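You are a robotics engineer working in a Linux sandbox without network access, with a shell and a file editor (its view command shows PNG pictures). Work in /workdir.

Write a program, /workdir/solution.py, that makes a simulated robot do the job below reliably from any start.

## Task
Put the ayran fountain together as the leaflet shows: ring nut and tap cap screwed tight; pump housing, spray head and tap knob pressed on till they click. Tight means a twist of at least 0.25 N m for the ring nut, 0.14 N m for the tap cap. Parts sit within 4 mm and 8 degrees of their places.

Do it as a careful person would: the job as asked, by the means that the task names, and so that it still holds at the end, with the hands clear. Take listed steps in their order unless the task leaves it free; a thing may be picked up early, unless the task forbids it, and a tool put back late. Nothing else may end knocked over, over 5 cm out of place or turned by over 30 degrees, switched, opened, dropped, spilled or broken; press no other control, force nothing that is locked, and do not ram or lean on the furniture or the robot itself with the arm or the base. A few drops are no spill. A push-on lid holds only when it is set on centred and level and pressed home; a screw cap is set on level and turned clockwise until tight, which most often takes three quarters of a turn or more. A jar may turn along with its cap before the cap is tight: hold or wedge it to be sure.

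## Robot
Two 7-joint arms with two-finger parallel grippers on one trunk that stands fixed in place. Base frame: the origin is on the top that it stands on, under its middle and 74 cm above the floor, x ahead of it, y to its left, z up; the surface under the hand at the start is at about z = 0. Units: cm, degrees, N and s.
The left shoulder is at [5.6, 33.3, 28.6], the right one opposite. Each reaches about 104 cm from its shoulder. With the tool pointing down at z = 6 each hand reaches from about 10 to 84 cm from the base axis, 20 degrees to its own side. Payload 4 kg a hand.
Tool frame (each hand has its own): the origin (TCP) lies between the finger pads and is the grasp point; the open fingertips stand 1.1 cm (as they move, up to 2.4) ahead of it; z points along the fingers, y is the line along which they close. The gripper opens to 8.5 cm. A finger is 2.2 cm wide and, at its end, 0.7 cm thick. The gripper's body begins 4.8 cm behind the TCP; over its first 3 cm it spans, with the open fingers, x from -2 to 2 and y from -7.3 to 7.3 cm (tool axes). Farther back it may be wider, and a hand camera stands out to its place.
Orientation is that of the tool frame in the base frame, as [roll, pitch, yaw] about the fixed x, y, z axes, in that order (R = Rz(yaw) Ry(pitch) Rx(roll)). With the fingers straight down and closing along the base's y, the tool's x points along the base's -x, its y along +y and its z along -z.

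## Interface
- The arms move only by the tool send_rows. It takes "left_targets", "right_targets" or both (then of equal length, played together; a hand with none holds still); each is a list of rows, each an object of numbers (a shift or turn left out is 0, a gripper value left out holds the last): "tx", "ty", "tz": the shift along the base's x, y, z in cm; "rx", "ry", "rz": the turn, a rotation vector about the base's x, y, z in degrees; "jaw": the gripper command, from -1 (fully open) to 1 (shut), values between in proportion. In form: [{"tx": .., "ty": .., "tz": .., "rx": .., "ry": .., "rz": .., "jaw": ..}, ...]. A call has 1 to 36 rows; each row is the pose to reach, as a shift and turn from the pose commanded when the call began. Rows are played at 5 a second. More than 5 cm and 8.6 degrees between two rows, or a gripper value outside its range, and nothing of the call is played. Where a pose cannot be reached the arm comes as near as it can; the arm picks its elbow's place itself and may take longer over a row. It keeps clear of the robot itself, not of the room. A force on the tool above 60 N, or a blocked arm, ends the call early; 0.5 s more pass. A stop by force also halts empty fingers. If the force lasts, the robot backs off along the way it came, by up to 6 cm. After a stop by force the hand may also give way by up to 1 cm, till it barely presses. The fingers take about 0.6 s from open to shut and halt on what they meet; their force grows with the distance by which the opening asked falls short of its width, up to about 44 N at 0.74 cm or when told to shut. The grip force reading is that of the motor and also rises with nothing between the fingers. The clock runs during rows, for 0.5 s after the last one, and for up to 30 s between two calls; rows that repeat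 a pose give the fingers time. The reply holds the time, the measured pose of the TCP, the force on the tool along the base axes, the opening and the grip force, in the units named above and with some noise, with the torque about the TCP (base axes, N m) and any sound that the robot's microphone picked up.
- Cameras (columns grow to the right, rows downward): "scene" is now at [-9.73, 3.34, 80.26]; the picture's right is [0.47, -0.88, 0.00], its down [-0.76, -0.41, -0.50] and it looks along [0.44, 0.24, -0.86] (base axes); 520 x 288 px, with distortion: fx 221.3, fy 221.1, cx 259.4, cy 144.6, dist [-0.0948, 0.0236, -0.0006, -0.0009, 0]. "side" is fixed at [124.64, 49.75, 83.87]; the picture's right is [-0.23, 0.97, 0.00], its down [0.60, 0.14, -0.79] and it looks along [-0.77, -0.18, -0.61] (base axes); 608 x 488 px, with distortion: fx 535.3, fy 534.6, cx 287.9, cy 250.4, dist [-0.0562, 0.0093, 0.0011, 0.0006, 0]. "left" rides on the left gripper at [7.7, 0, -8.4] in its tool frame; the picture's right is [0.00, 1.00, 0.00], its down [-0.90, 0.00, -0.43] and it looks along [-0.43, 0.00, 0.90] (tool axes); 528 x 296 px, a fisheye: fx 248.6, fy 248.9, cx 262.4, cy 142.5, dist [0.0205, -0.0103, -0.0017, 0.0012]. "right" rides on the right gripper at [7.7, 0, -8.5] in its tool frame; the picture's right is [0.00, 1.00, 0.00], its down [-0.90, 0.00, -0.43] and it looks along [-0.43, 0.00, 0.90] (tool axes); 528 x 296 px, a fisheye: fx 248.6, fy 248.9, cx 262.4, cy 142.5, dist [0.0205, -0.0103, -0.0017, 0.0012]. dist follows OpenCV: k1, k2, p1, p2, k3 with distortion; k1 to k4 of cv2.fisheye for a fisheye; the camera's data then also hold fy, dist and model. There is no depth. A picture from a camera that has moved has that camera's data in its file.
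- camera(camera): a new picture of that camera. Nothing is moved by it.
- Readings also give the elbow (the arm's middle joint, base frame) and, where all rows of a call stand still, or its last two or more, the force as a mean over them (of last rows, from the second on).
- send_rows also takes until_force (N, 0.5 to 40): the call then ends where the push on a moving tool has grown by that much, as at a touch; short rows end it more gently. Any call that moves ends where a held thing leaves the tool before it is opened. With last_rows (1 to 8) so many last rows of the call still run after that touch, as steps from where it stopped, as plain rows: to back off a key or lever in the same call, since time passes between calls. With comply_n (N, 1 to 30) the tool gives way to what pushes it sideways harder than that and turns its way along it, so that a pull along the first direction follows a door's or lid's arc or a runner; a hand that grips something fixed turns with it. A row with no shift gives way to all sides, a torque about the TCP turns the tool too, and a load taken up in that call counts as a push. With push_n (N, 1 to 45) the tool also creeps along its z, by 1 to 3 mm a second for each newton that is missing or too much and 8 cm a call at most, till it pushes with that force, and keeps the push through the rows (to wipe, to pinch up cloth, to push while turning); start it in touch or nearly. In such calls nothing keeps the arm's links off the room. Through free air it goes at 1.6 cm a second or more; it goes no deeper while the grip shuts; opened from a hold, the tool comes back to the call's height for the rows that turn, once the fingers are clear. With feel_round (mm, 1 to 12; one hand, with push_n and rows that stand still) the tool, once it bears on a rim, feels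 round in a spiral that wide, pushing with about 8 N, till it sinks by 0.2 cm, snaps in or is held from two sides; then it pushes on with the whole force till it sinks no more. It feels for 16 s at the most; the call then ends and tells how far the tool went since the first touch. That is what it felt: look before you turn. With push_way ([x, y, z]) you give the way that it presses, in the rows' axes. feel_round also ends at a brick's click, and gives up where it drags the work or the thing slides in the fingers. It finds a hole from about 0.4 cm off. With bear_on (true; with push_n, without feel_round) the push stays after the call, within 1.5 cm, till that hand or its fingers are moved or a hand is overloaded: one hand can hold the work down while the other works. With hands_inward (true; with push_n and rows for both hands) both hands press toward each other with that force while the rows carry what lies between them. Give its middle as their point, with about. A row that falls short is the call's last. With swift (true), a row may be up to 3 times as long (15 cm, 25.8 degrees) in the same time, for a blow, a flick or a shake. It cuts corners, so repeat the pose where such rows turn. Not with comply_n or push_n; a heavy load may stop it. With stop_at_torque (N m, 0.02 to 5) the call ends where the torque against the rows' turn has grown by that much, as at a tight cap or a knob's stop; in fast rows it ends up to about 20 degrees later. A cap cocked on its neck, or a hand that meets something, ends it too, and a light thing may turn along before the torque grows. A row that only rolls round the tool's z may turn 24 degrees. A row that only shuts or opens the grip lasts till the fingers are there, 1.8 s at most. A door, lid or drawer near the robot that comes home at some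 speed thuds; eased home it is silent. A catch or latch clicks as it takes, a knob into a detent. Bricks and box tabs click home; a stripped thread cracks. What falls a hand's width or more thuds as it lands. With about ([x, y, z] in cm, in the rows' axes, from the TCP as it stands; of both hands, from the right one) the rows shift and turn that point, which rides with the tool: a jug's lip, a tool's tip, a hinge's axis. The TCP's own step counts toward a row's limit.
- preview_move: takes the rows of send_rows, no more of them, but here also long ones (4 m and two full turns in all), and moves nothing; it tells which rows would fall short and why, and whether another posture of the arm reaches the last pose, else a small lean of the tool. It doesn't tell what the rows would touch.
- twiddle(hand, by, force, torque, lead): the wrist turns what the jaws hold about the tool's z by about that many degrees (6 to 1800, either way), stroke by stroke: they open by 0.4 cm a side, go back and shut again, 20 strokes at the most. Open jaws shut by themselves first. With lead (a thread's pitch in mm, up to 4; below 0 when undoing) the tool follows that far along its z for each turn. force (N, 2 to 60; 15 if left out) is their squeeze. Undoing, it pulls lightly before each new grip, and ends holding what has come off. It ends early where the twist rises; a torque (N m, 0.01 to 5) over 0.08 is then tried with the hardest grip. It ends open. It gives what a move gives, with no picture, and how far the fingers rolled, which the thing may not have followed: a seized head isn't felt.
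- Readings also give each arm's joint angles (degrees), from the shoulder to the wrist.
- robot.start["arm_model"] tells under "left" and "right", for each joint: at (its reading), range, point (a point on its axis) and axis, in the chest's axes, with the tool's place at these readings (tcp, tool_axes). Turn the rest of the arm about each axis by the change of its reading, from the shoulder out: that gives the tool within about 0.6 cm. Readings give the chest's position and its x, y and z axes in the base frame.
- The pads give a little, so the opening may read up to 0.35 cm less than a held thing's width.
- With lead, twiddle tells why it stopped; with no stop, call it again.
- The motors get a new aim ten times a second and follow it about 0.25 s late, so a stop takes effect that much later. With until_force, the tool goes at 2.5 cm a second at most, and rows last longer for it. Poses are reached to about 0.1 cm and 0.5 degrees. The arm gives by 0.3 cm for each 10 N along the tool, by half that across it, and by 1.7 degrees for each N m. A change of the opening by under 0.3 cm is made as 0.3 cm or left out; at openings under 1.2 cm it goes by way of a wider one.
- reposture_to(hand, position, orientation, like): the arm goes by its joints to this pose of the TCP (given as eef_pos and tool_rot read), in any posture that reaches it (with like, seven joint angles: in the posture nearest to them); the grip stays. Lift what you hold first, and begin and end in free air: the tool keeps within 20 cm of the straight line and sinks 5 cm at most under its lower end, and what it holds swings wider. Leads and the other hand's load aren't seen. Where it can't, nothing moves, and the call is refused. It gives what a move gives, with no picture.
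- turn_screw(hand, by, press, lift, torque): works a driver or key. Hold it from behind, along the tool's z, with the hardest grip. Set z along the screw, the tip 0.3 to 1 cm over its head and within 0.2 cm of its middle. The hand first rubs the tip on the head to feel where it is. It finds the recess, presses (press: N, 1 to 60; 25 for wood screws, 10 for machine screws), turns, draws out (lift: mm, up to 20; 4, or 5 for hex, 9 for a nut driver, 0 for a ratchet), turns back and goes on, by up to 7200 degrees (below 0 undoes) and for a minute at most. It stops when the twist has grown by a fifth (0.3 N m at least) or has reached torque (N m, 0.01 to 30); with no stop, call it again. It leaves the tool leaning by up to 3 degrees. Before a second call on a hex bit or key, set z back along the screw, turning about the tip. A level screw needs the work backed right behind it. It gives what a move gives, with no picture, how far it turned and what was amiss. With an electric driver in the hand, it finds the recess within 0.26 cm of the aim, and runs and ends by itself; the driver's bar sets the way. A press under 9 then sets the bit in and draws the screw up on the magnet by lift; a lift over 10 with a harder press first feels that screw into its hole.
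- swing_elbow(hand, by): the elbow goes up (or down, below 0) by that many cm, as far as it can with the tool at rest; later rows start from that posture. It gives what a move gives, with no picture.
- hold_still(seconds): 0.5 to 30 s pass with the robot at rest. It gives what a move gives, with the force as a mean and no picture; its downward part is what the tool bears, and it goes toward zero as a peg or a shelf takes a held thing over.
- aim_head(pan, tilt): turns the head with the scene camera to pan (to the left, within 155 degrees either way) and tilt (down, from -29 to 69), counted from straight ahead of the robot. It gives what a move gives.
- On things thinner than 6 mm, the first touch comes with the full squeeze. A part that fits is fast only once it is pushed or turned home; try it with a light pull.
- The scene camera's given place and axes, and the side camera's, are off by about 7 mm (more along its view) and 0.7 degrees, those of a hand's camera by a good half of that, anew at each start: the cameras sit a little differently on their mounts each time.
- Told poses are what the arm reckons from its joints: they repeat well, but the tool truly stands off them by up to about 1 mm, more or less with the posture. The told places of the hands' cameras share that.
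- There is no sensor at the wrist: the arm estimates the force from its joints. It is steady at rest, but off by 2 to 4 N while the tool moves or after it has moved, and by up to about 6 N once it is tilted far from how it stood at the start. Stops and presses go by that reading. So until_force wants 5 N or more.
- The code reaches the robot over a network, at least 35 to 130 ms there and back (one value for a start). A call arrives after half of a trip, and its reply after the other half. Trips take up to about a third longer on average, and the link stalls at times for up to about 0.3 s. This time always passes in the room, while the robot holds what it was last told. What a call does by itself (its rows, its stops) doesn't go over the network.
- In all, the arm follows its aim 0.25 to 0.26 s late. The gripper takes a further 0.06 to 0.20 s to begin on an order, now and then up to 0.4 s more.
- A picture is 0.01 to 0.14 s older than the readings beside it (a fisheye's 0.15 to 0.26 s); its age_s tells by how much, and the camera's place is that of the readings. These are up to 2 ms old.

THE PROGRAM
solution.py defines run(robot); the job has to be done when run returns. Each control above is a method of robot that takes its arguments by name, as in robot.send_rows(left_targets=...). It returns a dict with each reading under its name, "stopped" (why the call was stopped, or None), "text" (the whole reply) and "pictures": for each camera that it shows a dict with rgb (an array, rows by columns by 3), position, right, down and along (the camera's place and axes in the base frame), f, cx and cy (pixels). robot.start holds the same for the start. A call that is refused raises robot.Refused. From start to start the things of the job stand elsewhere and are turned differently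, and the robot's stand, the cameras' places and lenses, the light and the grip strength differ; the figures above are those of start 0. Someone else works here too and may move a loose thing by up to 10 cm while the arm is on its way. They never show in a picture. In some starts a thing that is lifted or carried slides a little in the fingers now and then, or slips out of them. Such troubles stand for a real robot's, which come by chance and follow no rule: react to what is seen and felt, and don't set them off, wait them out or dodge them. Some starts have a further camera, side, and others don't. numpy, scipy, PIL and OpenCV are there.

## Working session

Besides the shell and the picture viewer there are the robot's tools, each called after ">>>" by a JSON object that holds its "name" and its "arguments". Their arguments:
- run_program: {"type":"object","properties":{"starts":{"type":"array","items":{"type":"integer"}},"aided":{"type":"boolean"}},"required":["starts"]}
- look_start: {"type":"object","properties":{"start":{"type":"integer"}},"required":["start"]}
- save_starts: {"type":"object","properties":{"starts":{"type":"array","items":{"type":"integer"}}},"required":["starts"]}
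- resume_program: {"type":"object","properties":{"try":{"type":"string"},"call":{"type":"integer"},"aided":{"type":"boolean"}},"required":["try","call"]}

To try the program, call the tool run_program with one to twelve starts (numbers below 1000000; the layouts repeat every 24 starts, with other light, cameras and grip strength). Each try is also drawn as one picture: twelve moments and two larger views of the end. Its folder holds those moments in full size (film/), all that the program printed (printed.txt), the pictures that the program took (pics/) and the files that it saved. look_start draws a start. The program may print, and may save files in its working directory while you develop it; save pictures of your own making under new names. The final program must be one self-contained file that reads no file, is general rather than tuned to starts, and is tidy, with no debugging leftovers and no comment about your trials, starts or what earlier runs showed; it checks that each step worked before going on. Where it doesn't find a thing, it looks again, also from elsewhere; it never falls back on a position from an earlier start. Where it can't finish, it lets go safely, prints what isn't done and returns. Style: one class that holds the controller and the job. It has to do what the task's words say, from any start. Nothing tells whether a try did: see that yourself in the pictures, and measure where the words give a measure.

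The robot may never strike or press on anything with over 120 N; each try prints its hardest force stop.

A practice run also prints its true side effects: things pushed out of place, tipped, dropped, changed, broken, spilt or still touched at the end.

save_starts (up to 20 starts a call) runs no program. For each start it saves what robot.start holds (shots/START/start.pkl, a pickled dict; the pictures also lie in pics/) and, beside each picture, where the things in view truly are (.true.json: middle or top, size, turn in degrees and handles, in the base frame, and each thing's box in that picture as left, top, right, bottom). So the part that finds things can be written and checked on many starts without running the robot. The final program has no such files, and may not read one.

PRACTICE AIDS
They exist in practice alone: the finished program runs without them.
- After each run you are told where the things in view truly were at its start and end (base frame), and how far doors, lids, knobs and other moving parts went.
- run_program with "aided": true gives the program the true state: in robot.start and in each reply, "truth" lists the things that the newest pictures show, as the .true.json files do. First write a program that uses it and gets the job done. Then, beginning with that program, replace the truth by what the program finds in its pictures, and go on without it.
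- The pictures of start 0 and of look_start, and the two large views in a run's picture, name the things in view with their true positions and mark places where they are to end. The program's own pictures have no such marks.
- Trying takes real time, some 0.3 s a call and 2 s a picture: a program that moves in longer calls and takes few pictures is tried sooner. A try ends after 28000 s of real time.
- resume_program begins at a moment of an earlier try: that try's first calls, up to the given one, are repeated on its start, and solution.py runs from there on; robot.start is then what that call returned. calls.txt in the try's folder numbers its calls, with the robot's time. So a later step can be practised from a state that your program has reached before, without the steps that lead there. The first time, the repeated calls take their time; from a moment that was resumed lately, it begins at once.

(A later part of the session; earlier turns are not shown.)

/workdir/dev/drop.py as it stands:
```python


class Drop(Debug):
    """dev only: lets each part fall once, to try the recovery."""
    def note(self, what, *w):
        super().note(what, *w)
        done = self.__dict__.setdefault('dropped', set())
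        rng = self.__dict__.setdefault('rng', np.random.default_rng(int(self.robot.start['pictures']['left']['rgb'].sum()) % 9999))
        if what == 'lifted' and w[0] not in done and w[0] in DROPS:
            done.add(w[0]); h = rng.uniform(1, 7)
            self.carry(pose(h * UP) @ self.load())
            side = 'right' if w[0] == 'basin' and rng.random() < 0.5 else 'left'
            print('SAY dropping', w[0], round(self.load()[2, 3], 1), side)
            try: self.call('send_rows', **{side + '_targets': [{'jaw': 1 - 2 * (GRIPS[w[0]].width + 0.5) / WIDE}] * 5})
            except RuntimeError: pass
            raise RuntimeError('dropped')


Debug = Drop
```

```bash
cd /workdir && cat src/c_vision* src/d_find*
```

```text
    # ------------------------------------------------------------------ pictures

    def view_of(self, picture, hand, width):
        view = SimpleNamespace(hand=hand, camera=np.eye(4), lens=picture['dist'],
                               focal=np.array([picture['f'], picture['fy']]), middle=np.array([picture['cx'], picture['cy']]))
        view.camera[:3] = np.transpose([picture['right'], picture['down'], picture['along'], picture['position']])
        rgb = cv2.GaussianBlur(picture['rgb'].astype(np.float32), (0, 0), 0.5) + 8
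        view.light = np.log(rgb)
        level = cv2.GaussianBlur(rgb.mean(2, keepdims=True), (0, 0), 5)[..., None] + 8
        dx, dy = (cv2.Sobel(rgb, cv2.CV_32F, *order, scale=1 / 8) / level for order in ((1, 0), (0, 1)))
        view.slopes = np.dstack([(dx * dx).mean(2), (dx * dy).mean(2), (dy * dy).mean(2)])
        rows, columns = np.indices(view.light.shape[:2])
        view.free = (np.hypot(columns - view.middle[0], rows - view.middle[1]) < 255).astype(np.float32)
        view.free[[0, 1, -2, -1]] = 0
        spheres = hand_spheres(width)
        spheres = spheres[spheres[:, 2] < 6]
        centres = into_base(hand, spheres[:, :3])
        sizes = view.focal[0] * spheres[:, 3] / np.linalg.norm(centres - self.eye(view), axis=1)
        for pixel, size in zip(self.project(view, centres), sizes):
            cv2.circle(view.free, tuple(int(p) for p in pixel), int(size) + 3, 0, -1)
        return view

    def eye(self, view):
        return (view.camera @ self.mount)[:3, 3]

    def project(self, view, points, mount=None):
        """The fisheye picture's pixels of points in the base frame."""
        seen = into_frame(view.camera @ (self.mount if mount is None else mount), points)
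        aside = np.hypot(seen[..., 0], seen[..., 1]) + 1e-9
        angle = np.arctan2(aside, seen[..., 2])
        spread = angle * np.polyval([*view.lens[3::-1], 1], np.minimum(angle, 1.3) ** 2) / aside
        return seen[..., :2] * spread[..., None] * view.focal + view.middle

    def in_sight(self, view, name, points):
        """Which points of a thing lie in a view, clear of the fingers and of the other things."""
        keep = sample(view.free, self.project(view, points)[None])[0] > 0.9 if len(points) else np.zeros(0, bool)
        for other, place in [*self.things.items(), *([(self.held.name, view.hand @ self.held.grasp)] if self.held else [])]:
            if other == name or not keep.any():
                continue
            shown, eye = into_frame(place, points[keep]), into_frame(place, self.eye(view))
            middle, steps = shown.mean(0), np.arange(0.1, min(np.linalg.norm(eye - shown, axis=1).min(), 32), 0.3)
            sight = middle + np.outer(steps, eye - middle) / np.linalg.norm(eye - middle)
            near = gap(SHAPES[other], sight) < np.linalg.norm(shown - middle, axis=1).max()
            if near.any():
                keep[keep] = unhidden(SHAPES[other], shown, eye, steps[near])
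        return keep

    def edges_in(self, view, name, frame, solids=None):
        """A thing's edges that a view should show: points in its own frame, pixels, and normals in the picture."""
        eye = into_frame(frame, self.eye(view))
        solids = solids or SHAPES[name]
        edges = outline(solids, eye, np.linalg.norm(eye - solids[-1].z1 * UP) / 70)
        points = into_base(frame, edges[:, :3])
        pixels = self.project(view, points)
        keep = self.in_sight(view, name, points)
        along = self.project(view, into_base(frame, edges[:, :3] + 0.01 * edges[:, 3:])) - pixels
        normals = along[:, ::-1] * [1, -1] / (np.linalg.norm(along, axis=1, keepdims=True) + 1e-9)
        return edges[keep, :3], pixels[keep], normals[keep]

    @staticmethod
    def contrast(view, pixels, normals):
        """How strongly the picture changes along the normals, and across them."""
        xx, xy, yy = np.moveaxis(sample(view.slopes, pixels), -1, 0)
        x, y = normals[..., 0], normals[..., 1]
        along = np.maximum(xx * x * x + 2 * xy * x * y + yy * y * y, 0)
        return np.sqrt(along), np.sqrt(np.maximum(xx + yy - along, 0))

    def best_shift(self, view, pixels, normals, roam):
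        """The shift, of up to roam pixels, that lays expected edges best on the picture's, and how well."""
        steps = np.linspace(-roam, roam, 2 * min(int(roam), 12) + 1)
        shifts = np.stack(np.meshgrid(steps, steps), -1).reshape(-1, 2)
        along, across = self.contrast(view, pixels[:, None] + shifts, normals[:, None])
        clear = np.maximum(along - across - 0.006, 0)
        scores = (clear / (clear + 0.04)).sum(0) / (len(pixels) + 10) * (1 - 0.1 * (shifts ** 2).sum(1) / roam ** 2)
        return shifts[scores.argmax()], scores.max()

    def nearest_edges(self, view, pixels, normals, reach):
        """For each expected edge point, how far along its normal the picture has an edge, and how clearly."""
        offsets = np.arange(-reach - 1, reach + 1.1, 0.5)
        along, across = self.contrast(view, pixels[:, None] + normals[:, None] * offsets[:, None], normals[:, None])
        before, here, after = along[:, :-2], along[:, 1:-1], along[:, 2:]
        clear = np.maximum(here - across[:, 1:-1] - 0.006, 0)
        peaks = ((here >= before) & (here > after)) * clear / (clear + 0.025)
        best = np.arange(len(pixels)), (peaks * np.exp(-0.5 * (offsets[1:-1] / reach) ** 2)).argmax(1)
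        nudge = (before - after)[best] / np.minimum((before - 2 * here + after)[best], -1e-9) / 4
        return offsets[1:-1][best[1]] + np.clip(nudge, -0.5, 0.5), peaks[best]

    def fit(self, name, views, placing, slack, roam=0.0, solids=None):
        """Lays a thing's edges on those in the views, which may be off by roam cm at first.

        placing(x, view) gives the thing's pose and the camera's mount for the unknowns x, which are expected
        to lie within slack of 0. Returns x and the share of the thing's edges that the views bear out.
        """
        x, slack, support = np.zeros(len(slack)), np.array(slack, float), 0.0
        for reach in (3.0, 2.5, 1.5, 1.5):
            matches = []
            for view in views:
                frame, mount = placing(x, view)
                points, _, normals = self.edges_in(view, name, frame, solids)
                if len(points) < 8:
                    continue
                pixels = self.project(view, into_base(frame, points), mount)
                if roam:
                    scale = view.focal[0] / np.linalg.norm(self.eye(view) - into_base(frame, points.mean(0)))
                    pixels += self.best_shift(view, pixels, normals, roam * scale)[0]
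                offsets, weights = self.nearest_edges(view, pixels, normals, reach)
                matches.append((view, points, normals, (pixels * normals).sum(1) + offsets, weights))
            if not matches:
                return x, 0.0

            def misses(trial):
                return np.concatenate([(self.project(view, into_base(frame, points), mount) * normals).sum(1) - found
                                       for view, points, normals, found, _ in matches for frame, mount in [placing(trial, view)]])

            weights = np.concatenate([match[-1] for match in matches])
            x = least_squares(lambda trial: np.r_[misses(trial) * weights, 0.3 * trial / slack], x, x_scale=slack,
                              loss='soft_l1' if roam else 'cauchy', f_scale=reach / 4, max_nfev=10).x
            support, roam = np.mean(ramp(weights, 0.1, 0.4) * ramp(abs(misses(x)), 1.6, 0.8)), 0.0
        return x, support

    def settle(self, name, frame, views, roam=1.0, solids=None):
        """Where, near this pose and at its height, a thing stands in the views, and how well they bear it out."""
        def moved(x):
            return pose([x[0], x[1], 0]) @ frame @ pose(yaw=x[2] * (name in TURNS))
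        x, support = self.fit(name, views, lambda x, view: (moved(x), self.mount), (2, 2, 10), roam, solids)
        return moved(x), support

    def calibrate(self, views):
        """Finds how the camera sits on the hand, and the fountain's place, from views all round the fountain."""
        fountain, mount = self.things['fountain'], self.mount

        def placing(x, view=None):
            return fountain @ pose([x[0], x[1], 0], x[2]), mount @ pose(x[3:6], *x[6:])
        x, support = self.fit('fountain', views, placing, (2, 2, 5, 0.5, 0.5, 0.5, 0.5, 0.5, 0.5), roam=1.6)
        self.things['fountain'], self.mount = placing(x)
        return support

    # ------------------------------------------------------------------ finding things

    def learn_table_colour(self, views):
        points = TABLE[40:-50:5, 45:-55:5]
        lights = np.vstack([sample(view.light, pixels)[sample(view.free, pixels) > 0.9]
                            for view in views for pixels in [self.project(view, points)]])
        self.table = np.median(lights, 0)

    def likeness(self, view, colour):
        """How much each pixel looks like a colour, from 0 to 1."""
        light = view.light - self.table
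        value, red, yellow = light.max(2), light[..., 0] - light[..., 1], light[..., 1] - light[..., 2]
        chroma = np.hypot(red, yellow)
        if colour in HUES:
            hue, leeway = HUES[colour]
            off = abs((np.degrees(np.arctan2(yellow, red)) - hue + 180) % 360 - 180)
            return ramp(chroma, 0.15, 0.33) * ramp(off, leeway + 6, leeway)
        if colour == 'striped':
            busy = cv2.blur(np.sqrt(view.slopes[..., 0] + view.slopes[..., 2]), (3, 3))
            return ramp(chroma, 0.3, 0.15) * ramp(cv2.morphologyEx(busy, cv2.MORPH_OPEN, np.ones((9, 9))), 0.012, 0.04)
        if colour == 'shiny':
            disc = cv2.getStructuringElement(cv2.MORPH_ELLIPSE, (int(2.8 * view.focal[0] / self.eye(view)[2]) | 1,) * 2)
            bright, warm = (cv2.morphologyEx(image, cv2.MORPH_TOPHAT, disc) for image in (light.mean(2), cv2.blur(red + yellow, (3, 3))))
            return ramp(chroma, 0.35, 0.2) * np.maximum(ramp(bright, 0.05, 0.3), ramp(warm, 0.04, 0.16))
        return ramp(chroma, 0.35, 0.2) * (ramp(value, 0.2, 0.55) if colour == 'white' else ramp(value, 0.15, -0.6))

    def spots(self, name, views):
        """Places at a thing's level that have its colour and size, the likeliest first, with their scores."""
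        blot, places = BLOTS[name], TABLE + (STEPS[name].home if name in self.placed else 0) * UP
        reach = int((blot.outer + 1.2) / CELL)
        radius = CELL * np.hypot(*np.mgrid[-reach:reach + 1, -reach:reach + 1])
        inside = (radius >= blot.hole) & (radius <= blot.inner)
        around = (radius < blot.hole - 0.4) | ((radius >= blot.outer) & (radius <= blot.outer + 1.2))
        total, weight = 0.0, 0.0
        for view in views:
            points = places + blot.height * UP
            pixels, rays = self.project(view, points), self.eye(view) - points
            free = sample(view.free, pixels)
            match = sample(self.likeness(view, blot.colour), pixels) * free
            (seen_in, seen_around), (hits_in, hits_around) = (
                [cv2.filter2D(image, -1, mask / mask.sum()) for mask in (inside, around)] for image in (free, match))
            worth = (seen_in > 0.6) * (seen_around > 0.3) * (rays[..., 2] / np.linalg.norm(rays, axis=-1)) ** 6
            total += worth * (hits_in / (seen_in + 0.02) - hits_around / (seen_around + 0.02))
            weight += worth
        scores = total / (weight + 0.02)
        scores *= 0.2 + 0.8 * ramp(gap(LEAFLET, TABLE + [-self.hindmost, 0, 10]), -9, 0)  # the leaflet shows the same things
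        peaks = np.argwhere((scores == cv2.dilate(scores, np.ones((9, 9)))) & (scores > 0.12))
        return sorted(((places[row, column], scores[row, column]) for row, column in peaks), key=lambda spot: -spot[1])

    def best_views(self, name, frame, views, count):
        """The views that show most of a thing, and from near."""
        def worth(view):
            ray = self.eye(view) - frame[:3, 3]
            edges = outline(SHAPES[name], into_frame(frame, self.eye(view)), np.linalg.norm(ray) / 70)
            return len(self.edges_in(view, name, frame)[0]) / (len(edges) + 1) * (ray[2] / np.linalg.norm(ray)) ** 2
        rated = sorted(((worth(view), index) for index, view in enumerate(views)), reverse=True)
        return [views[index] for rating, index in rated[:count] if rating > 0.2]

    def match(self, name, frame, views, roam, solids=None):
        """How well a thing's edges lie on those in the views, if it may be off this pose by roam cm."""
        return sum(self.best_shift(view, pixels, normals, roam * view.focal[0] / np.linalg.norm(self.eye(view) - frame[:3, 3]))[1]
                   for view in views for _, pixels, normals in [self.edges_in(view, name, frame, solids)] if len(pixels)) / len(views)

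    def lie(self, name, spot, views, tilts, loose=False):
        """The pose near a spot, at any turn and one of these tilts, that the views bear out best, and how well.

        With loose the thing may also be on top of another, or lean on it at about such a tilt.
        """
        roam, column = 2.5 if name in RODS else 1.0, np.linspace(spot, spot + 4 * UP, 41)
        floors = [spot, *column[self.room(column, self.group(name)) < 0.01][-1:]] if loose else [spot]
        starts, fits = [], []
        for floor, tilt in product(floors, tilts):
            frames = pose(floor, np.arange(0, *(TURNS.get(name, (1, 1)) if tilt % 180 == 0 else (360, 20)))) @ resting(name, tilt)
            matches = np.array([self.match(name, frame, views[:2], roam) for frame in frames])
            peaks = np.flatnonzero(matches >= np.maximum(np.roll(matches, 1), np.roll(matches, -1)))
            peaks = peaks[np.argsort(-matches[peaks])[:4 if name == 'fountain' else 2]]
            starts += zip(matches[peaks], frames[peaks])
            fits += [self.refine(name, frame, views, roam, False) for frame in frames[peaks] if tilt in rests_of(name)]
        if loose and name not in RODS:
            leaning = [self.refine(name, frame, views, roam, True) for _, frame in sorted(starts, key=lambda start: -start[0])[:8]]
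            fits += [fit for fit in leaning if not any(alike(name, fit[1], other[1]) for other in fits)]
        self.note('      lie', [(round(tilt_of(fit[1])), round(float(middle_of(name, fit[1])[2]), 1), round(float(fit[2]), 2), round(fit[0])) for fit in sorted(fits, key=lambda f: f[0])[:-5:-1]])
        return max(fits, key=lambda fit: fit[0])[1:]

    def refine(self, name, frame, views, roam, leaning):
        """Fits a pose to the views, on its level or leaning any way. Returns the evidence for it, the pose and its support."""
        def moved(x):
            middle = middle_of(name, frame)
            return pose(middle + [x[0], x[1], x[3] if leaning else 0], x[2], *x[4:]) @ pose(-middle) @ frame
        for shift in (roam + 0.5, 0.5, 0.3)[:2 + leaning]:
            x, support = self.fit(name, views, lambda x, view: (moved(x), self.mount), (2, 2, 10, 1, 10, 10)[:3 + 3 * leaning], shift)
            frame = moved(x)
        points, count = into_base(frame, skin(name)), sum(len(self.edges_in(view, name, frame)[0]) for view in views)
        afloat, sunk = min(self.room(points, self.group(name)).min(), points[:, 2].min()), -points[:, 2].min()
        doubt = 0.03 + 0.4 * max(afloat - 0.3, sunk - 0.2, 0) if leaning else 0
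        return (support - doubt - 0.4) * count, frame, support * ramp(count, 0, 70)

    def breed(self, cost, rows, spread, steps):
        """The least cost, and its row, that comes of varying the best of these rows by ever smaller steps."""
        for step in steps:
            costs = cost(rows)
            best = rows[np.argsort(costs)[:10]]
            rows = np.vstack([best, np.resize(best, (250, len(spread))) + self.dice.normal(0, step, (250, len(spread))) * spread])
        return costs.min(), rows[0]

    def lay(self, name, spot, views):
        """The pose near a spot in which a rod, flat or leaning, best covers a gleam in the views, and how well it does."""
        length, rest, tilts = top_of(name, np.eye(4)), rests_of(name)[1], np.arange(50, 131)
        levels = [middle_of(name, resting(name, tilt))[2] for tilt in tilts]
        along, aside = np.mgrid[-0.8:length + 1:0.3, -2:2.1:0.2]
        inside = np.any([(along > s.z0) & (along < s.z1) & (abs(aside) < s.r0 - 0.05) for s in SHAPES[name]], 0)
        near = cv2.dilate(inside.astype(np.uint8), np.ones((7, 7))) > 0
        along, aside, inside = along[near, None] - length / 2, aside[near, None], inside[near]
        gleams = [self.likeness(view, 'shiny') * view.free for view in views]

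        def axis(rows, places):  # rows of [x, y, yaw, tilt]
            middles = np.c_[rows[:, :2], np.interp(rows[:, 3], tilts, levels)]
            return middles[:, None] + places * pose(yaw=rows[:, 2], pitch=rows[:, 3])[:, None, :3, 2]

        def cover(rows, view):
            points = axis(rows, along)
            across = np.cross(points[:, -1:] - points[:, :1], self.eye(view) - points[:, :1])
            return points + aside * across / np.linalg.norm(across, axis=-1, keepdims=True)

        def misfit(rows):
            rows[:, 3] = np.where(abs(rows[:, 3] - rest) < 2, rest, np.clip(rows[:, 3], tilts[0], tilts[-1]))
            weights = seen * np.where(inside, 1 / ((seen * inside).sum() + 30), -1 / ((seen * ~inside).sum() + 30))
            covered = sum(sample(gleam, self.project(view, cover(rows, view))) @ weight for view, gleam, weight in zip(views, gleams, weights))
            room = self.room(axis(rows, np.linspace(-length / 2, length / 2, 9)[:, None]), (name,)).min(1)
            return 0.3 * ramp(room, 0.2, -0.3) + (rows[:, 3] != rest) * (0.02 + 0.2 * ramp(room, 1.3, 2.0)) - covered
        seen, spread, fits = np.ones((len(views), len(inside))), (1, 1, 8, 10), []
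        rows = self.dice.normal([*spot[:2], 0, rest], [1.5, 1.5, 360, 10], (2500, 4))
        x, y, yaw, tilt = rough = self.breed(misfit, rows, spread, (0.8, 0.6, 0.4, 0.3))[1]
        seen = np.array([self.in_sight(view, name, cover(rough[None], view)[0]) for view in views])
        for rows in ([rough, (x, y, yaw, rest)], [(x, y, yaw + 180, 180 - tilt), (x, y, yaw + 180, rest)]):
            cost, row = self.breed(misfit, np.array(rows), spread, (0.4, 0.3, 0.2, 0.15, 0.1, 0.06, 0.04))
            frame = pose((*row[:2], 0), row[2]) @ resting(name, round(row[3]))
            fits.append((self.match(name, frame, views, 0.5, SHAPES[name][:1]), cost, frame))
        self.note('      lie', [(round(tilt_of(fit[2])), round(angles(fit[2])[0]), round(float(-fit[1]), 3), round(float(fit[0]), 2)) for fit in fits])
        thick, cost, frame = max(fits, key=lambda fit: fit[0])  # its thick part tells its ends apart
        return frame, ramp(thick, 0, 0.14) * ramp(cost, 0, -0.83)

    def search(self, name, views, last=None, tried=()):
        """The poses at which the views seem to show a thing, the likeliest first.

        A lost thing is likelier near the point where it was last, and may have fallen over or onto another.
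        Places already tried are left out.
        """
        lost = last is not None
        skip = [*self.group(name), *(other for other in BLOTS if lost and BLOTS[other].colour != BLOTS[name].colour)]
        spots = [(score / (1 + np.linalg.norm(spot - last) / 20) if lost else score, spot) for spot, score in self.spots(name, views)
                 if self.room(spot + np.outer((0.5, 1.5, 5), UP), skip).min() > (0.2 if lost else 0.7 * BLOTS[name].inner)
                 and all(np.linalg.norm((spot - place)[:2]) > 1.5 for place in tried)]
        spots, found = sorted(spots, key=lambda entry: -entry[0])[:10 if lost else 16], []
        for (score, spot), (next_score, _) in zip(spots, [*spots[1:], (0.04 if lost else 0.12, None)]):
            shown = self.best_views(name, pose(spot), views, 3)
            if not shown:
                frame, support = None, 0.0
            elif name in RODS:
                frame, support = self.lay(name, spot, shown)
            else:
                frame, support = self.lie(name, spot, shown, rests_of(name) if lost else (0,))
            self.note('   cand', name, spot[:2].round(1), round(score, 2), round(support, 2))
            if support > (0.2 if lost else 0.35):
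                found = sorted([*found, (score * support, frame)], key=lambda entry: entry[0])
            while found and found[-1][0] > next_score:
                yield found.pop()[1]

    def room(self, points, skip=()):
        """The distance from points to the robot's stand or the nearest of the known things."""
        gaps = [gap(SHAPES[name], into_frame(frame, points)) for name, frame in self.things.items() if name not in skip]
        return np.min([gap(ROBOT, points), *gaps], 0)

    def landmark(self):
        """The thing that shows best where the fountain stands."""
        return 'basin' if 'basin' in self.placed else 'fountain'

    def group(self, name):
        """A thing and all that moves with it."""
        if name == self.landmark():
            return 'fountain', *self.placed
        return name, *(rod for rod in RODS if name == 'block' and rod in self.things and rod not in self.placed)

    def enter(self, name, frame):
        """Notes where a thing is now, with all that moves with it."""
        shift = frame @ np.linalg.inv(self.things.setdefault(name, frame))
        self.things.update({other: shift @ self.things[other] for other in self.group(name)})

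    def stock_block(self, views):
        """Places the riser and the piston, which is the white one, in the drying block's holes."""
        holes = self.things['block'] @ HOLES
        stems = holes[:, None, :3, 3] + np.outer(np.linspace(3, 7.5, 10), UP)
        whiteness = sum((sample(self.likeness(view, 'white'), pixels) * sample(view.free, pixels)).mean(1)
                        for view in self.best_views('block', self.things['block'], views, 4) for pixels in [self.project(view, stems)])
        self.note('   whiteness', whiteness)
        for name, hole in zip(RODS, holes[np.argsort(whiteness)]):
            if name not in self.placed:
                self.things[name] = hole

    def find(self, names, views):
        """Enters those of these things that the views show upright on the table, and returns the others."""
        missing = []
        for name in names:
            frame = self.things.get(name)
            frame = frame if frame is None else self.sighted(name, frame, self.best_views(name, frame, views, 3))
            frame = next(self.search(name, views), None) if frame is None else frame
            if frame is None:
                missing.append(name)
                continue
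            self.enter(name, frame)
            if name == 'block':
                self.stock_block(views)
        return missing

    def note(self, *words):
        pass
```

```bash
cd /workdir && sed -n 1,290p src/f_job*
```

```text
    # ------------------------------------------------------------------ getting the lie of the table

    def survey(self):
        """Finds the fountain, the camera's seat on the hand, and all the parts."""
        self.travel(pose(*PARKED), 'right')
        views, missing = [], [name for name in BLOTS if name not in RODS]
        for points in SURVEYS:
            views += self.overlook(points)
            self.learn_table_colour(views)
            if 'fountain' in missing and not self.find(['fountain'], views):
                self.circle_fountain(views)
                missing.remove('fountain')
            missing = self.find(missing, views)
            if not missing:
                break
        if 'fountain' in missing:
            raise RuntimeError('the fountain is nowhere to be seen')
        self.homes = np.array([frame[:3, 3] for name, frame in self.things.items() if name not in RODS])
        self.hindmost = self.homes[:, 0].min()

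    def circle_fountain(self, views):
        around = ((1, 3, 26, -270), (9, 0, 28, -270), (5, -6, 25, -180), (2, 8, 33, -180), (9, -2, 27, -90), (1, -4, 29, -90))
        close = self.tour([pose(self.things['fountain'][:3, 3] + place[:3], place[3]) for place in around])
        views = close + self.best_views('fountain', self.things['fountain'], views, 2)
        self.calibrate(views)
        ways = [self.settle('fountain', self.things['fountain'] @ pose(yaw=yaw), close[::2]) for yaw in (0, 90, 180, 270)]
        self.things['fountain'] = max(ways, key=lambda way: way[1])[0]  # its plate is nearly square with its drum
        support = self.calibrate(views)
        self.note('calibrated', support)
        if support < 0.55:
            self.mount = np.eye(4)
            raise RuntimeError('the fountain is not where it seemed to be')

    def find_again(self, name):
        """Looks for a thing that may have moved or fallen: first around where it was, then all over the table."""
        last, views, tried = middle_of(name, self.things.get(name, self.things['fountain'])) * [1, 1, 0], [], []
        for points in ([(*(last + 6 * heading(yaw))[:2], yaw) for yaw in (-90, -270)], *SURVEYS):
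            views += self.overlook(points)
            standing = [pose(last)] * (name in RODS)  # a standing rod hardly shows from high up
            at_block = 'block' in self.things and gap(SHAPES['block'], into_frame(self.things['block'], last)) < 2
            if standing and (at_block or tried) and not self.find(['block'], views):
                standing = [self.things[name]]
            for guess in chain(standing, islice(self.search(name, views, last, tried), 2)):
                if self.inspect(name, guess, views[-1]):
                    self.hindmost = min(self.hindmost, middle_of(name, self.things[name])[0] + 2)
                    return
                tried.append(middle_of(name, guess))
        raise RuntimeError(f'the {name} is nowhere to be seen')

    def close_views(self, name, view):
        """Looks at a thing from up to three sides, from where least hides it. Any view with open fingers tells how the camera sees."""
        frame, chosen = self.things[name], []
        yaws, backs, heights = np.array(list(product(range(-330, -29, 30), (0, 6, 12), (8, 14, 22)))).T
        hands = pose((*middle_of(name, frame)[:2], top_of(name, frame)), yaws) @ pose(np.c_[-backs, 0 * backs, heights])
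        outlooks = [SimpleNamespace(**{**vars(view), 'camera': hand @ np.linalg.inv(view.hand) @ view.camera}) for hand in hands]
        worths = np.array([self.in_sight(outlook, name, into_base(frame, skin(name)) + UP / 2).mean() for outlook in outlooks])
        worths -= (backs + heights + abs(yaws + 180) / 30) / 100 + self.awkwardness(hands, hand_spheres(WIDE), backs=(0,))
        while len(chosen) < 3 and worths.max() > 0:
            chosen.append(worths.argmax())
            worths -= ramp(abs((yaws - yaws[chosen[-1]] + 180) % 360 - 180), 90, 0)
        return [self.look_from(hands[index], WIDE) for index in sorted(chosen, reverse=True)]

    def inspect(self, name, guess, view):
        """Looks closely at what may be a thing, tells whether it is that, and if so notes how it stands or lies."""
        before, rests = dict(self.things), rests_of(name)
        spot = guess[:3, 3] if tilt_of(guess) < 1 else middle_of(name, guess) * [1, 1, 0]
        self.enter(name, guess)
        views = self.close_views(name, view)
        if len(views) < 2:
            frame, support = guess, 0.0
        elif name in RODS:
            frame, support = max(self.lie(name, spot, views, rests[::2], True), self.lay(name, spot, views), key=lambda fit: fit[1])
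        elif name in FALLS:
            frame, support = self.lie(name, spot, views, {*rests, *range(20, min(rests[-1] + 61, 180), 20)}, True)
        else:
            frame, support = self.lie(name, spot, views, rests)
        self.note('inspected', name, frame, support)
        self.enter(name, frame)
        if support < 0.56:
            self.things = before
        return support >= 0.56

    def fountain_stays(self, view):
        """Whether a view shows the fountain where it was, or too little of it to tell."""
        name = self.landmark()
        if len(self.edges_in(view, name, self.things[name])[0]) < 60:
            return True
        seen = self.sighted(name, self.things[name], [view], roam=0.6)
        return seen is not None and apart(seen, self.things[name]) < 0.6

    def sighted(self, name, frame, views, solids=None, roam=1.0):
        """A thing's pose near the one expected, or None if the views don't show it there."""
        seen, support = self.settle(name, frame, views, roam, solids)
        self.note('sighted', name, seen, support, (seen - frame)[:2, 3].round(2))
        return seen if support > 0.4 else None

    # ------------------------------------------------------------------ taking a part and setting it on

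    def seat(self, name):
        """Where a part is to stand, at the table's height."""
        frame = self.things[STEPS[name].onto] @ pose((AHEAD.get(name, 0), 0, 0))
        return pose(frame[:3, 3] * [1, 1, 0], angles(frame)[0])

    def plan(self, name):
        """The easiest way to hold a part: the hand's pose in the part's frame, and the part's turns at both ends."""
        grip, step = GRIPS[name], STEPS[name]
        turns = pose(yaw=np.arange(0, 360, 180 if name in TURNS else 15))
        spheres = np.vstack([hand_spheres(grip.opening), hand_spheres(grip.width)])
        plans, passed = [], (name, step.onto) if step.onto in RODS else (name,)
        for lean, way in product({0, grip.lean / 2, -grip.lean / 2, grip.lean, -grip.lean}, (1, -1) if grip.aside else (0,)):
            height = grip.height + FINGER / 2 * abs(np.sin(np.radians(lean)))
            hold = pose((0, way * grip.aside, height), pitch=lean) @ pose(tip_reach(grip.width) * UP)
            take = self.awkwardness(self.things[name] @ turns @ hold, spheres, skip=(name,))
            put = self.awkwardness(self.seat(name) @ pose(step.rest * UP) @ turns @ hold, spheres, skip=passed)
            plans.append((take.min() + put.min() + abs(lean) * (0.3 if grip.height < 0.5 else 0.03), hold, turns[take.argmin()], turns[put.argmin()]))
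        best = min(plans, key=lambda plan: plan[0])
        self.note('plan', name, np.round([plan[0] for plan in plans], 1), angles(best[1]).round())
        return best[1:]

    def take(self, name):
        """Picks a part up, and returns the turn with which it is to be set on."""
        grip = GRIPS[name]
        top = top_of(name, np.eye(4))
        for _ in range(4):
            self.set_right(name)
            hold, turn, final_turn = self.plan(name)
            if self.awkwardness((self.things[name] @ turn @ hold)[None], hand_spheres(grip.opening), skip=(name,)) > 25 and self.nudge(name):
                self.find_again(name)
                continue
            expected = self.things[name] @ turn
            view = self.look_from(expected @ hold @ pose((max(top + 2.5, 6.5 - expected[2, 3]) - grip.height) * UP), grip.opening)
            seen = self.sighted(name, expected, [view])
            if seen is None:
                self.find_again(name)
                continue
            self.things[name] = seen
            if apart(seen, expected) < 0.6:
                self.glide(seen @ hold @ pose((top - grip.height + 1.0) * UP))
                self.pick(name, grip, hold)
                return final_turn
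        raise RuntimeError('it would not stay in sight')

    def pick(self, name, grip, hold):
        """Takes the open hand to this pose in a part's frame, grips the part and lifts it."""
        self.close_on(name, grip, {'left': self.things[name] @ hold})
        self.glide(pose(3 * UP) @ self.hand(), 1.0)
        self.note('lifted', name)
        self.glide(self.hand() @ pose(5 * UP))

    def close_on(self, name, grip, goals):
        """Lowers open hands round a part, sees that it is still there, and grips it."""
        origin = self.things[name]
        for side, goal in goals.items():
            if self.glide(goal, 0.5, side, touch=8):
                raise RuntimeError('the fingers met something on their way to it')
            self.glide(goal, side=side)
        seen = self.sighted(name, origin, [self.look()]) if tilt_of(origin) < 1 else origin
        if seen is None or apart(seen, origin) > 0.6:
            raise RuntimeError('it is not between the fingers')
        self.set_jaws(0, goals, by_way_of=np.linspace(grip.opening, grip.width - 0.3, 5)[1:] if grip.width > 1.2 else ())
        if not all(self.grips(grip, side) for side in goals):
            raise RuntimeError('the fingers did not close on it')
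        del self.things[name]
        self.heard = ''
        self.held = SimpleNamespace(name=name, grip=grip, origin=origin, goals=goals, grasp=np.linalg.inv(self.hand()) @ origin)
        self.note('gripped', name)

    def grips(self, grip, side):
        """Whether a hand's opening is that of this grip."""
        return max(grip.width - 0.7, 0.15) < self.now[f'{side}_width'] < grip.width + 0.3

    def load(self):
        return self.hand() @ self.held.grasp

    def carry(self, goal, step=2.0, touch=None):
        """Takes the held part to a pose in a straight line. With touch (N) it stops at that push."""
        if len(self.held.goals) == 1:
            return self.glide(goal @ np.linalg.inv(self.held.grasp), step, touch=touch)
        frames = paced([[np.r_[frame[:3, 3], angles(frame)] for frame in (self.load(), goal)]], step)
        for piece in np.array_split(frames, -(-len(frames) // 34)):
            rows = self.rows(self.load(), piece if touch else np.concatenate([piece, piece[[-1, -1]]]))
            if self.call('send_rows', left_targets=rows, right_targets=rows, about=(self.load() - self.hand('right'))[:3, 3].tolist(),
                         **({'until_force': touch} if touch else {}))['stopped']:
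                if not touch:
                    raise RuntimeError('the hands did not get where they were sent')
                return True
        return False

    def hover(self, goal):
        """Brings the held part from above to a pose in free air."""
        if len(self.held.goals) == 1:
            self.travel(goal @ np.linalg.inv(self.held.grasp) @ pose(3 * UP))
        else:
            for frame in (self.load(), goal):
                self.carry(pose((STEPS['basin'].entry + 2 - frame[2, 3]) * UP) @ frame)
        self.carry(goal)
        self.note('hover', self.held.name, goal)

    def line_up(self, view):
        """Takes from one view of the held part over the fountain how the two stand to each other."""
        load = self.load()

        def placing(x, view=None):
            return pose(x[:3]) @ load @ pose((0, 0, 0), 0, *x[3:]), self.mount
        x, support = self.fit(self.held.name, [view], placing, (1, 1, 1, 10, 10), roam=0.6)
        fountain = self.sighted('fountain', self.things['fountain'], [view], roam=0.4)
        self.note('line up', x.round(2), round(support, 2))
        if fountain is None or support < 0.5:
            raise RuntimeError('it is not over its seat')
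        self.held.grasp = np.linalg.inv(self.hand()) @ placing(x)[0]
        self.things['fountain'][:3, 3] = fountain[:3, 3]

    def lower(self, goal, leeway=0.3):
        """Lowers the held part till it bears, feels round or pushes if that is too soon, and tells whether it got to the goal."""
        self.carry(pose(-0.4 * UP) @ goal, 0.2, touch=7)
        both = len(self.held.goals) == 2
        if self.load()[2, 3] > goal[2, 3] + leeway:
            self.note('feel', self.held.name, self.load()[2, 3])
            if not both and self.call('send_rows', left_targets=[{}] * 2, push_n=9, feel_round=6, push_way=[0, 0, -1])['stopped']:
                leeway = 1.0  # it is in, and may have slid in the fingers
            self.carry(pose((goal[2, 3] - 0.4 - self.load()[2, 3]) * UP) @ self.load(), 0.2, touch=18 if both else 7)
        self.note('set', self.held.name, self.load()[2, 3])
        return self.load()[2, 3] < goal[2, 3] + leeway

    def put(self, name, turn):
        """Sees that the fountain is still in its place, sets the held part on its seat and lets go of it."""
        step = STEPS[name]
        above, low = turn @ pose((step.entry + 1.5) * UP), step.entry < CLEAR
        self.hover(self.seat(name) @ (pose((3, 0, CLEAR)) @ turn if low else above))
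        view = self.look()
        if name != 'basin' and not self.fountain_stays(view):
            raise RuntimeError('the fountain has been moved')
        if low:
            self.hover(self.seat(name) @ above)
        if name == 'gasket':
            self.line_up(view)
            self.carry(self.seat(name) @ above)
            self.note('hover', name, self.seat(name) @ above)
        seat = self.seat(name) @ turn
        if not self.lower(seat @ pose(step.rest * UP), 1.0 if name in GUIDED else 0.3):
            self.carry(self.seat(name) @ above, 1.0)
            raise RuntimeError('it would not go on')
        if name == 'piston':
            self.carry(pose((step.home - 0.3 - self.load()[2, 3]) * UP) @ self.load(), 0.3, touch=32)
        self.placed.append(name)
        self.let_go(seat @ pose(min(self.load()[2, 3], step.rest) * UP))

    def let_go(self, place):
        held, self.things[self.held.name], self.held = self.held, place, None
        self.open_and_rise(held.grip.width + 1.0, held.goals)

    def open_and_rise(self, width, sides):
        self.set_jaws(width, sides)
        for side in sides:
            self.glide(self.hand(side) @ pose(5 * UP), 1.0, side, touch=15)
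        if 'right' in sides:
            self.travel(pose(*PARKED), 'right')

    # ------------------------------------------------------------------ a part that has fallen over

    def free_places(self, name, tilt):
        """Poses at which there is room to set a part down at this tilt."""
        places = np.array([pose(point, yaw) for point in self.homes for yaw in range(0, 360, 30)]) @ resting(name, tilt)
        rooms = self.room(spread_over(places, skin(name)), (name,)).min(1)
        return places[rooms >= min(4 if name in RODS else 1.5, rooms.max())]

    def effort(self, name, grip, hands):
        """How hard it is to take a fallen part, or to leave it, at each pose of the hand; endless where it can't be done."""
        spheres, costs = np.vstack([hand_spheres(grip.opening), hand_spheres(grip.width)]), np.full(len(hands), np.inf)
        able = (hands[:, 2, 2] > 0.4) & (tip_height(hands, grip.opening, grip.width) > 0) & (strain(hands, 'left') < 10)
        if able.any():
            costs[able] = sum(self.awkwardness(pose(rise * UP) @ hands[able], spheres, skip=(name,), backs=backs)
                              for rise, backs in ((0, (0, 3, 8)), (3, (0, 6))))
        return costs

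    def plan_righting(self, name, may_shift):
        """The easiest way to get a fallen part nearer to upright: the grip, its turn, the hand's pose in its frame, and its new pose.

        With may_shift it may instead be laid down at a handier place, as a rod has to be that leans on something.
        """
        lying, rests, takes = self.things[name], rests_of(name), []
        tilt, level = round(tilt_of(lying)), np.degrees(np.arctan2(lying[2, 1], lying[2, 0]))
        turns = pose(yaw=(0, 180) if name in TURNS else level + np.arange(0, 360, 15))
        if name in RODS:
            aims = [0] * (tilt == rests[1]) + [rests[1]] * (may_shift or tilt != rests[1])
        else:
            aims = [aim for aim in (20, *rests) if -15 < tilt - aim < 112 and (may_shift or aim < max(tilt - 25, 21))]
        for aim in aims:
            places = self.free_places(name, aim)
```

```bash
cd /workdir && sed -n 290,560p src/f_job*; cat src/g_run*; cat dev/mk.sh
```

```text
            places = self.free_places(name, aim)
            later = aim / 15 + np.linalg.norm(places[:, :2, 3] - lying[:2, 3], axis=1) / 100
            if aim > 20:
                later += np.min([self.effort(name, grip, places @ hold) for grip, hold in righting_holds(name, aim, max(aim - 90, 0), (9,))
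                                 if grip.height > 4 or name not in RODS], 0)
            for grip, hold in righting_holds(name, tilt, aim):
                costs = self.effort(name, grip, lying @ turns @ hold) + abs(grip.lean - 5) / 20 + self.dice.random() / 2
                if costs.min() < 12:
                    takes.append((costs.min() + later.min(), grip, turns[costs.argmin()], hold, places, later - later.min()))
        best, best_cost = None, 50
        for cost, grip, turn, hold, places, later in sorted(takes, key=lambda take: take[0]):
            if cost > best_cost - 1:
                break
            some = np.argsort(later + strain(places @ hold, 'left'))[:40]
            costs = cost + later[some] + self.effort(name, grip, places[some] @ hold)
            if costs.min() < best_cost:
                best, best_cost = (grip, turn, hold, places[some[costs.argmin()]]), costs.min()
        self.note('righting', name, tilt, 'cost', round(best_cost, 1), 'least', len(takes) and round(min(take[0] for take in takes), 1), best and (round(tilt_of(best[3])), best[0].height, best[0].lean, self.effort(name, best[0], (lying @ best[1] @ best[2])[None]).round(1), stance(lying @ best[1] @ best[2], 'left').round(), stance(best[3] @ best[2], 'left').round()))
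        return best

    def nudge(self, name):
        """Pushes a part out of a spot that is too tight for the fingers, with their shut tips, and tells whether it could."""
        frame, spheres = self.things[name], hand_spheres(0)
        body = into_base(frame, skin(name))

        def stroke(rows):  # rows of [the fingertips' stance, the way that they push]
            return pose(rows[:, :3], *rows[:, 3:6].T) @ pose(tip_reach(0) * UP), 5 * heading(rows[:, 6])

        def own_gap(hands):
            return (gap(SHAPES[name], into_frame(frame, spread_over(hands, spheres[:, :3]))) - spheres[:, 3]).min(1)

        def cost(rows):
            hands, shifts = stroke(rows)
            faults = [0.25 - tip_height(hands, 0, 0), 0.6 + own_gap(pose(shifts / 3) @ hands),
                      *(0.15 - own_gap(hands @ pose(back * UP)) for back in (0, 1.5, 4))]
            costs = 200 * np.maximum(faults, 0).sum(0)
            for share, softness in ((0, 0.3), (0.5, 0.5), (1, 1.5)):
                rooms = self.room(body + (0.2 + 0.5 * share) * shifts[:, None], (name,)).min(1)
                costs += 20 * np.exp(-rooms / softness) + self.awkwardness(pose(share * shifts) @ hands, spheres, skip=(name,), backs=(0, 5))
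            return costs
        ways = self.dice.uniform(0, 360, 1500)
        rows = np.c_[self.dice.choice(body, len(ways)) - 1.5 * heading(ways), self.dice.normal(0, (360, 15, 15), (len(ways), 3)), ways]
        least, row = self.breed(cost, rows, (1, 1, 0.5, 30, 12, 12, 20), (1, 0.8, 0.6, 0.5, 0.4, 0.3, 0.2, 0.1, 0.1))
        self.note('nudge', name, least.round(1), row.round(1))
        if least > 80:
            return False
        (hand,), (shift,) = stroke(row[None])
        self.travel(hand @ pose(6 * UP), width=0)
        if not self.glide(hand, 0.5, touch=8):
            self.glide(pose(shift) @ hand, 0.4, touch=10)
        self.glide(self.hand() @ pose(6 * UP), 1.0, touch=15)
        return True

    def move(self, name, grip, turn, hold, place):
        """Takes a fallen part and leaves it in a new pose."""
        self.things[name] = self.things[name] @ turn
        self.travel(self.things[name] @ hold @ pose(6 * UP), width=grip.opening)
        self.pick(name, grip, hold)
        self.hover(pose(3 * UP) @ place)
        self.lower(place, 1.0)
        self.let_go(place)

    def set_right(self, name):
        """Stands a part up if it has fallen over, by up to a quarter turn for each grip."""
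        for count in range(6):
            if tilt_of(self.things[name]) < 1:
                return
            plan = self.plan_righting(name, count < 3)
            if plan:
                self.move(name, *plan)
            elif not self.nudge(name):
                raise RuntimeError('there is no room for the fingers where it lies')
            self.find_again(name)
        raise RuntimeError('it would not stay upright')

    # ------------------------------------------------------------------ the basin

    def handle_holds(self, frames, side, handles):
        """How hard it is for a hand to hold the basin at these poses by these handles, either way round, and those holds."""
        grip = GRIPS['basin']
        holds = np.concatenate([pose((0, SIDES[handle] * grip.aside, grip.height + tip_reach(grip.width)), [-90, 90]) for handle in handles])
        costs = [self.awkwardness(frames @ hold, self.bulk(grip.opening), side, ('basin',), (0, 5)) for hold in holds]
        return np.transpose(costs) + 0.5 * np.arange(len(holds)), holds

    def grip_basin(self, sides, goal):
        """Grips the basin with both hands or with one, in the way that is easiest here and at the goal."""
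        basin, goals = self.things['basin'], {}
        for side in sides:
            costs, holds = self.handle_holds(np.array([basin, goal]), side, [side] if len(sides) == 2 else SIDES)
            goals[side] = basin @ holds[costs.sum(0).argmin()]
            self.travel(goals[side] @ pose(5 * UP), side, GRIPS['basin'].opening)
        self.close_on('basin', GRIPS['basin'], goals)

    def handier_place(self):
        """A pose near the basin's own at which both arms reach its handles much better, if there is one."""
        moves = np.array(list(product((0, 3, 6, -3), (0, 3, 6, -3, -6), (0, 15, 30, -15, -30))))
        frames = self.things['basin'] @ pose(moves * [1, 1, 0], moves[:, 2])
        costs = sum(self.handle_holds(frames, side, [side])[0].min(1) for side in SIDES)
        costs += np.exp(-self.gaps(frames, self.bulk(0, 'basin', np.eye(4))[len(hand_spheres(0)):], ('basin',)).min(1) / 0.5) * 20
        costs += np.linalg.norm(moves * [1, 1, 0.2], axis=1) / 2
        self.note('handier', moves[costs.argmin()], costs[0].round(1), costs.min().round(1))
        return frames[costs.argmin()] if costs.min() < costs[0] - 1 else None

    def take_basin(self):
        """Picks the basin up with both hands, after the left has drawn it to where the right can reach it."""
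        for _ in range(4):
            views = self.tour(self.things['basin'] @ pose([(3, 4, 20), (3, -4, 20), (0, 0, 22)], [-270, -90, -180]))
            seen = self.sighted('basin', self.things['basin'], views)
            if seen is None:
                self.find_again('basin')
                continue
            self.things['basin'] = seen
            handier = self.handier_place()
            if handier is None:
                break
            self.grip_basin(['left'], handier)
            self.carry(handier, 0.5)
            self.let_go(handier)
        else:
            raise RuntimeError('it would not stay in sight and reach')
        self.grip_basin(SIDES, self.seat('basin') @ pose(STEPS['basin'].rest * UP))
        self.carry(seen @ pose(2 * UP), 0.5)
        self.note('lifted', 'basin')
        return np.eye(4)

    # ------------------------------------------------------------------ making a part fast

    def over(self, name, height, width, turn=0):
        """The easiest pose of an upright hand, turned by about that much, with its fingertips that high over a part's foot."""
        yaws = np.arange(0, 360, 15)
        hands = pose(self.things[name][:3, 3] + (height + tip_reach(width)) * UP, yaws)
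        costs = self.awkwardness(hands, self.bulk(width), skip=(name,), backs=(0, 5))
        turns = abs((yaws - angles(self.hand())[0] + 180) % 360 - 180)
        return hands[(costs + abs(turns - turn) / 200).argmin()]

    def screw(self, name):
        """Turns a part clockwise till it is tight."""
        grip, (twist, squeeze, lead) = GRIPS[name], SCREWS[name]
        goal = self.over(name, grip.height, grip.width)
        self.travel(goal @ pose(4 * UP), width=grip.width + 0.8)
        if self.glide(goal, 0.4, touch=8):
            raise RuntimeError('the fingers met something on their way to it')
        for _ in range(6):
            reply = self.call('twiddle', hand='left', by=720, force=squeeze, torque=twist, lead=lead)
            self.note('twiddle', name, reply['stopped'], reply.get('fingers rolled'), reply.get('strokes'), self.here().round(2))
            if 'torque asked for' in (reply['stopped'] or ''):
                break
            self.glide(pose((*goal[:2, 3], self.hand()[2, 3]), angles(self.hand())[0]))
        else:
            raise RuntimeError('it did not get tight')
        self.glide(self.hand() @ pose(4 * UP), 1.0)

    def press(self, name):
        """Presses a part home with the fingertips, each push harder and across the last, and feels that it is there."""
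        step = STEPS[name]
        for count, force in enumerate(CLICK_PUSHES if name in CLICKS else PUSHES):
            goal = self.over(name, step.felt, step.apart, 90 if count else 0)
            self.travel(goal @ pose(2.5 * UP), width=step.apart)
            deep = pose((step.home - self.things[name][2, 3] - 2.0) * UP) @ goal
            for push in (7, force):
                self.glide(deep, 0.2, touch=push)
                height = self.hand()[2, 3] - tip_reach(self.now['left_width']) - step.felt
                self.note('pressed', name, push, round(height - step.home, 2), self.heard, self.now['left_width'])
                if height < step.home + 0.2 and self.clicked(name):
                    break
            self.glide(goal @ pose(2.5 * UP), 1.0, width=step.apart + 0.8)
            if height < step.home + 0.2 and self.clicked(name):
                return
        raise RuntimeError('it would not go home')

    def clicked(self, name):
        """Whether a part that has to click has done so, and has not sprung off since."""
        return name not in CLICKS or self.heard.rfind('snap') > self.heard.rfind('pop')

    def confirm(self, name):
        """Sees that a part stands in its place."""
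        step = STEPS[name]
        expected = self.seat(name) @ pose(step.home * UP)
        self.things[name] = expected
        if name == 'basin':
            views = self.tour(expected @ pose([(3, 0, 15), (12, 0, 12)], [-90, -180]))
        elif name in TURNS:
            views = [self.look_from(self.hand() @ pose(4 * UP))]
        else:
            top = max(solid.z1 for solid in SHAPES[name])
            views = [self.look_from(self.over(name, max(top, step.entry - step.home) + 3, 4), 4)]
        seen = self.sighted(name, expected, views, roam=0.5)
        if seen is None or apart(seen, expected) > 0.5:
            raise RuntimeError('it does not stand in its place')
        self.things[name] = seen

    # ------------------------------------------------------------------ the job

    def free_hands(self):
        """Sets down what the hands hold, where it came from, and draws them back empty."""
        held = self.held
        if held and all(self.grips(held.grip, side) for side in held.goals):
            self.hover(pose(4 * UP) @ held.origin)
            self.lower(held.origin, 1.0)
            self.let_go(held.origin)
        elif held:
            self.things[held.name], self.held = pose(self.load()[:3, 3] * [1, 1, 0], angles(self.load())[0]), None
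            for side in sorted(held.goals, key=lambda side: self.grips(held.grip, side)):
                if self.grips(held.grip, side):
                    self.glide(pose((self.hand(side) - held.goals[side])[2, 3] * UP) @ held.goals[side], 1.0, side)
                    self.glide(held.goals[side], 0.4, side, touch=20)
                self.open_and_rise(held.grip.opening, [side])
        else:
            for side in SIDES:
                if self.hand(side)[2, 3] < 36:
                    self.open_and_rise(max(self.now[f'{side}_width'], 0) + 0.8, [side])

    def fit_part(self, name):
        """Does one step of the leaflet."""
        unsure, self.unsure = self.unsure, False
        if (unsure or name == 'basin') and not all(map(self.fountain_stays, self.overlook([(*self.things['fountain'][:2, 3], -180)]))):
            self.find_again(self.landmark())
        if name not in self.placed:
            if unsure or name not in self.things:
                self.find_again(name)
            self.put(name, self.take_basin() if name == 'basin' else self.take(name))
        if name in SCREWS:
            self.screw(name)
        if STEPS[name].felt:
            self.press(name)
        self.confirm(name)
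        self.hindmost = self.homes[:, 0].min()

    def persist(self, step, *arguments):
        """Does a step, afresh each time that something goes wrong, and tells whether it got done."""
        for attempt in range(ATTEMPTS):
            try:
                if attempt:
                    self.free_hands()
                step(*arguments)
                return True
            except (RuntimeError, self.robot.Refused) as trouble:
                self.say(': '.join([*arguments, str(trouble)]))
                self.unsure = True
        return False

    def say(self, words):
        print(words)

    def run(self):
        left = list(STEPS)
        if self.persist(self.survey):
            while left and self.persist(self.fit_part, left[0]):
                left.pop(0)
        self.persist(self.free_hands)
        print('Not done: ' + ', '.join(left) if left else 'The fountain is put together.')


def run(robot):
    FountainJob(robot).run()
#!/bin/bash
cd /workdir
cat src/[a-f]_*.py > solution.py
if [ "$1" = final ]; then cat src/g_run.py >> solution.py; else cat dev/debug.py >> solution.py; fi
if [ "$1" = drop ]; then cat dev/drop.py >> solution.py; echo "DROPS = '$2'.split()" >> solution.py; fi
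python -m py_compile solution.py && wc -l solution.py
```

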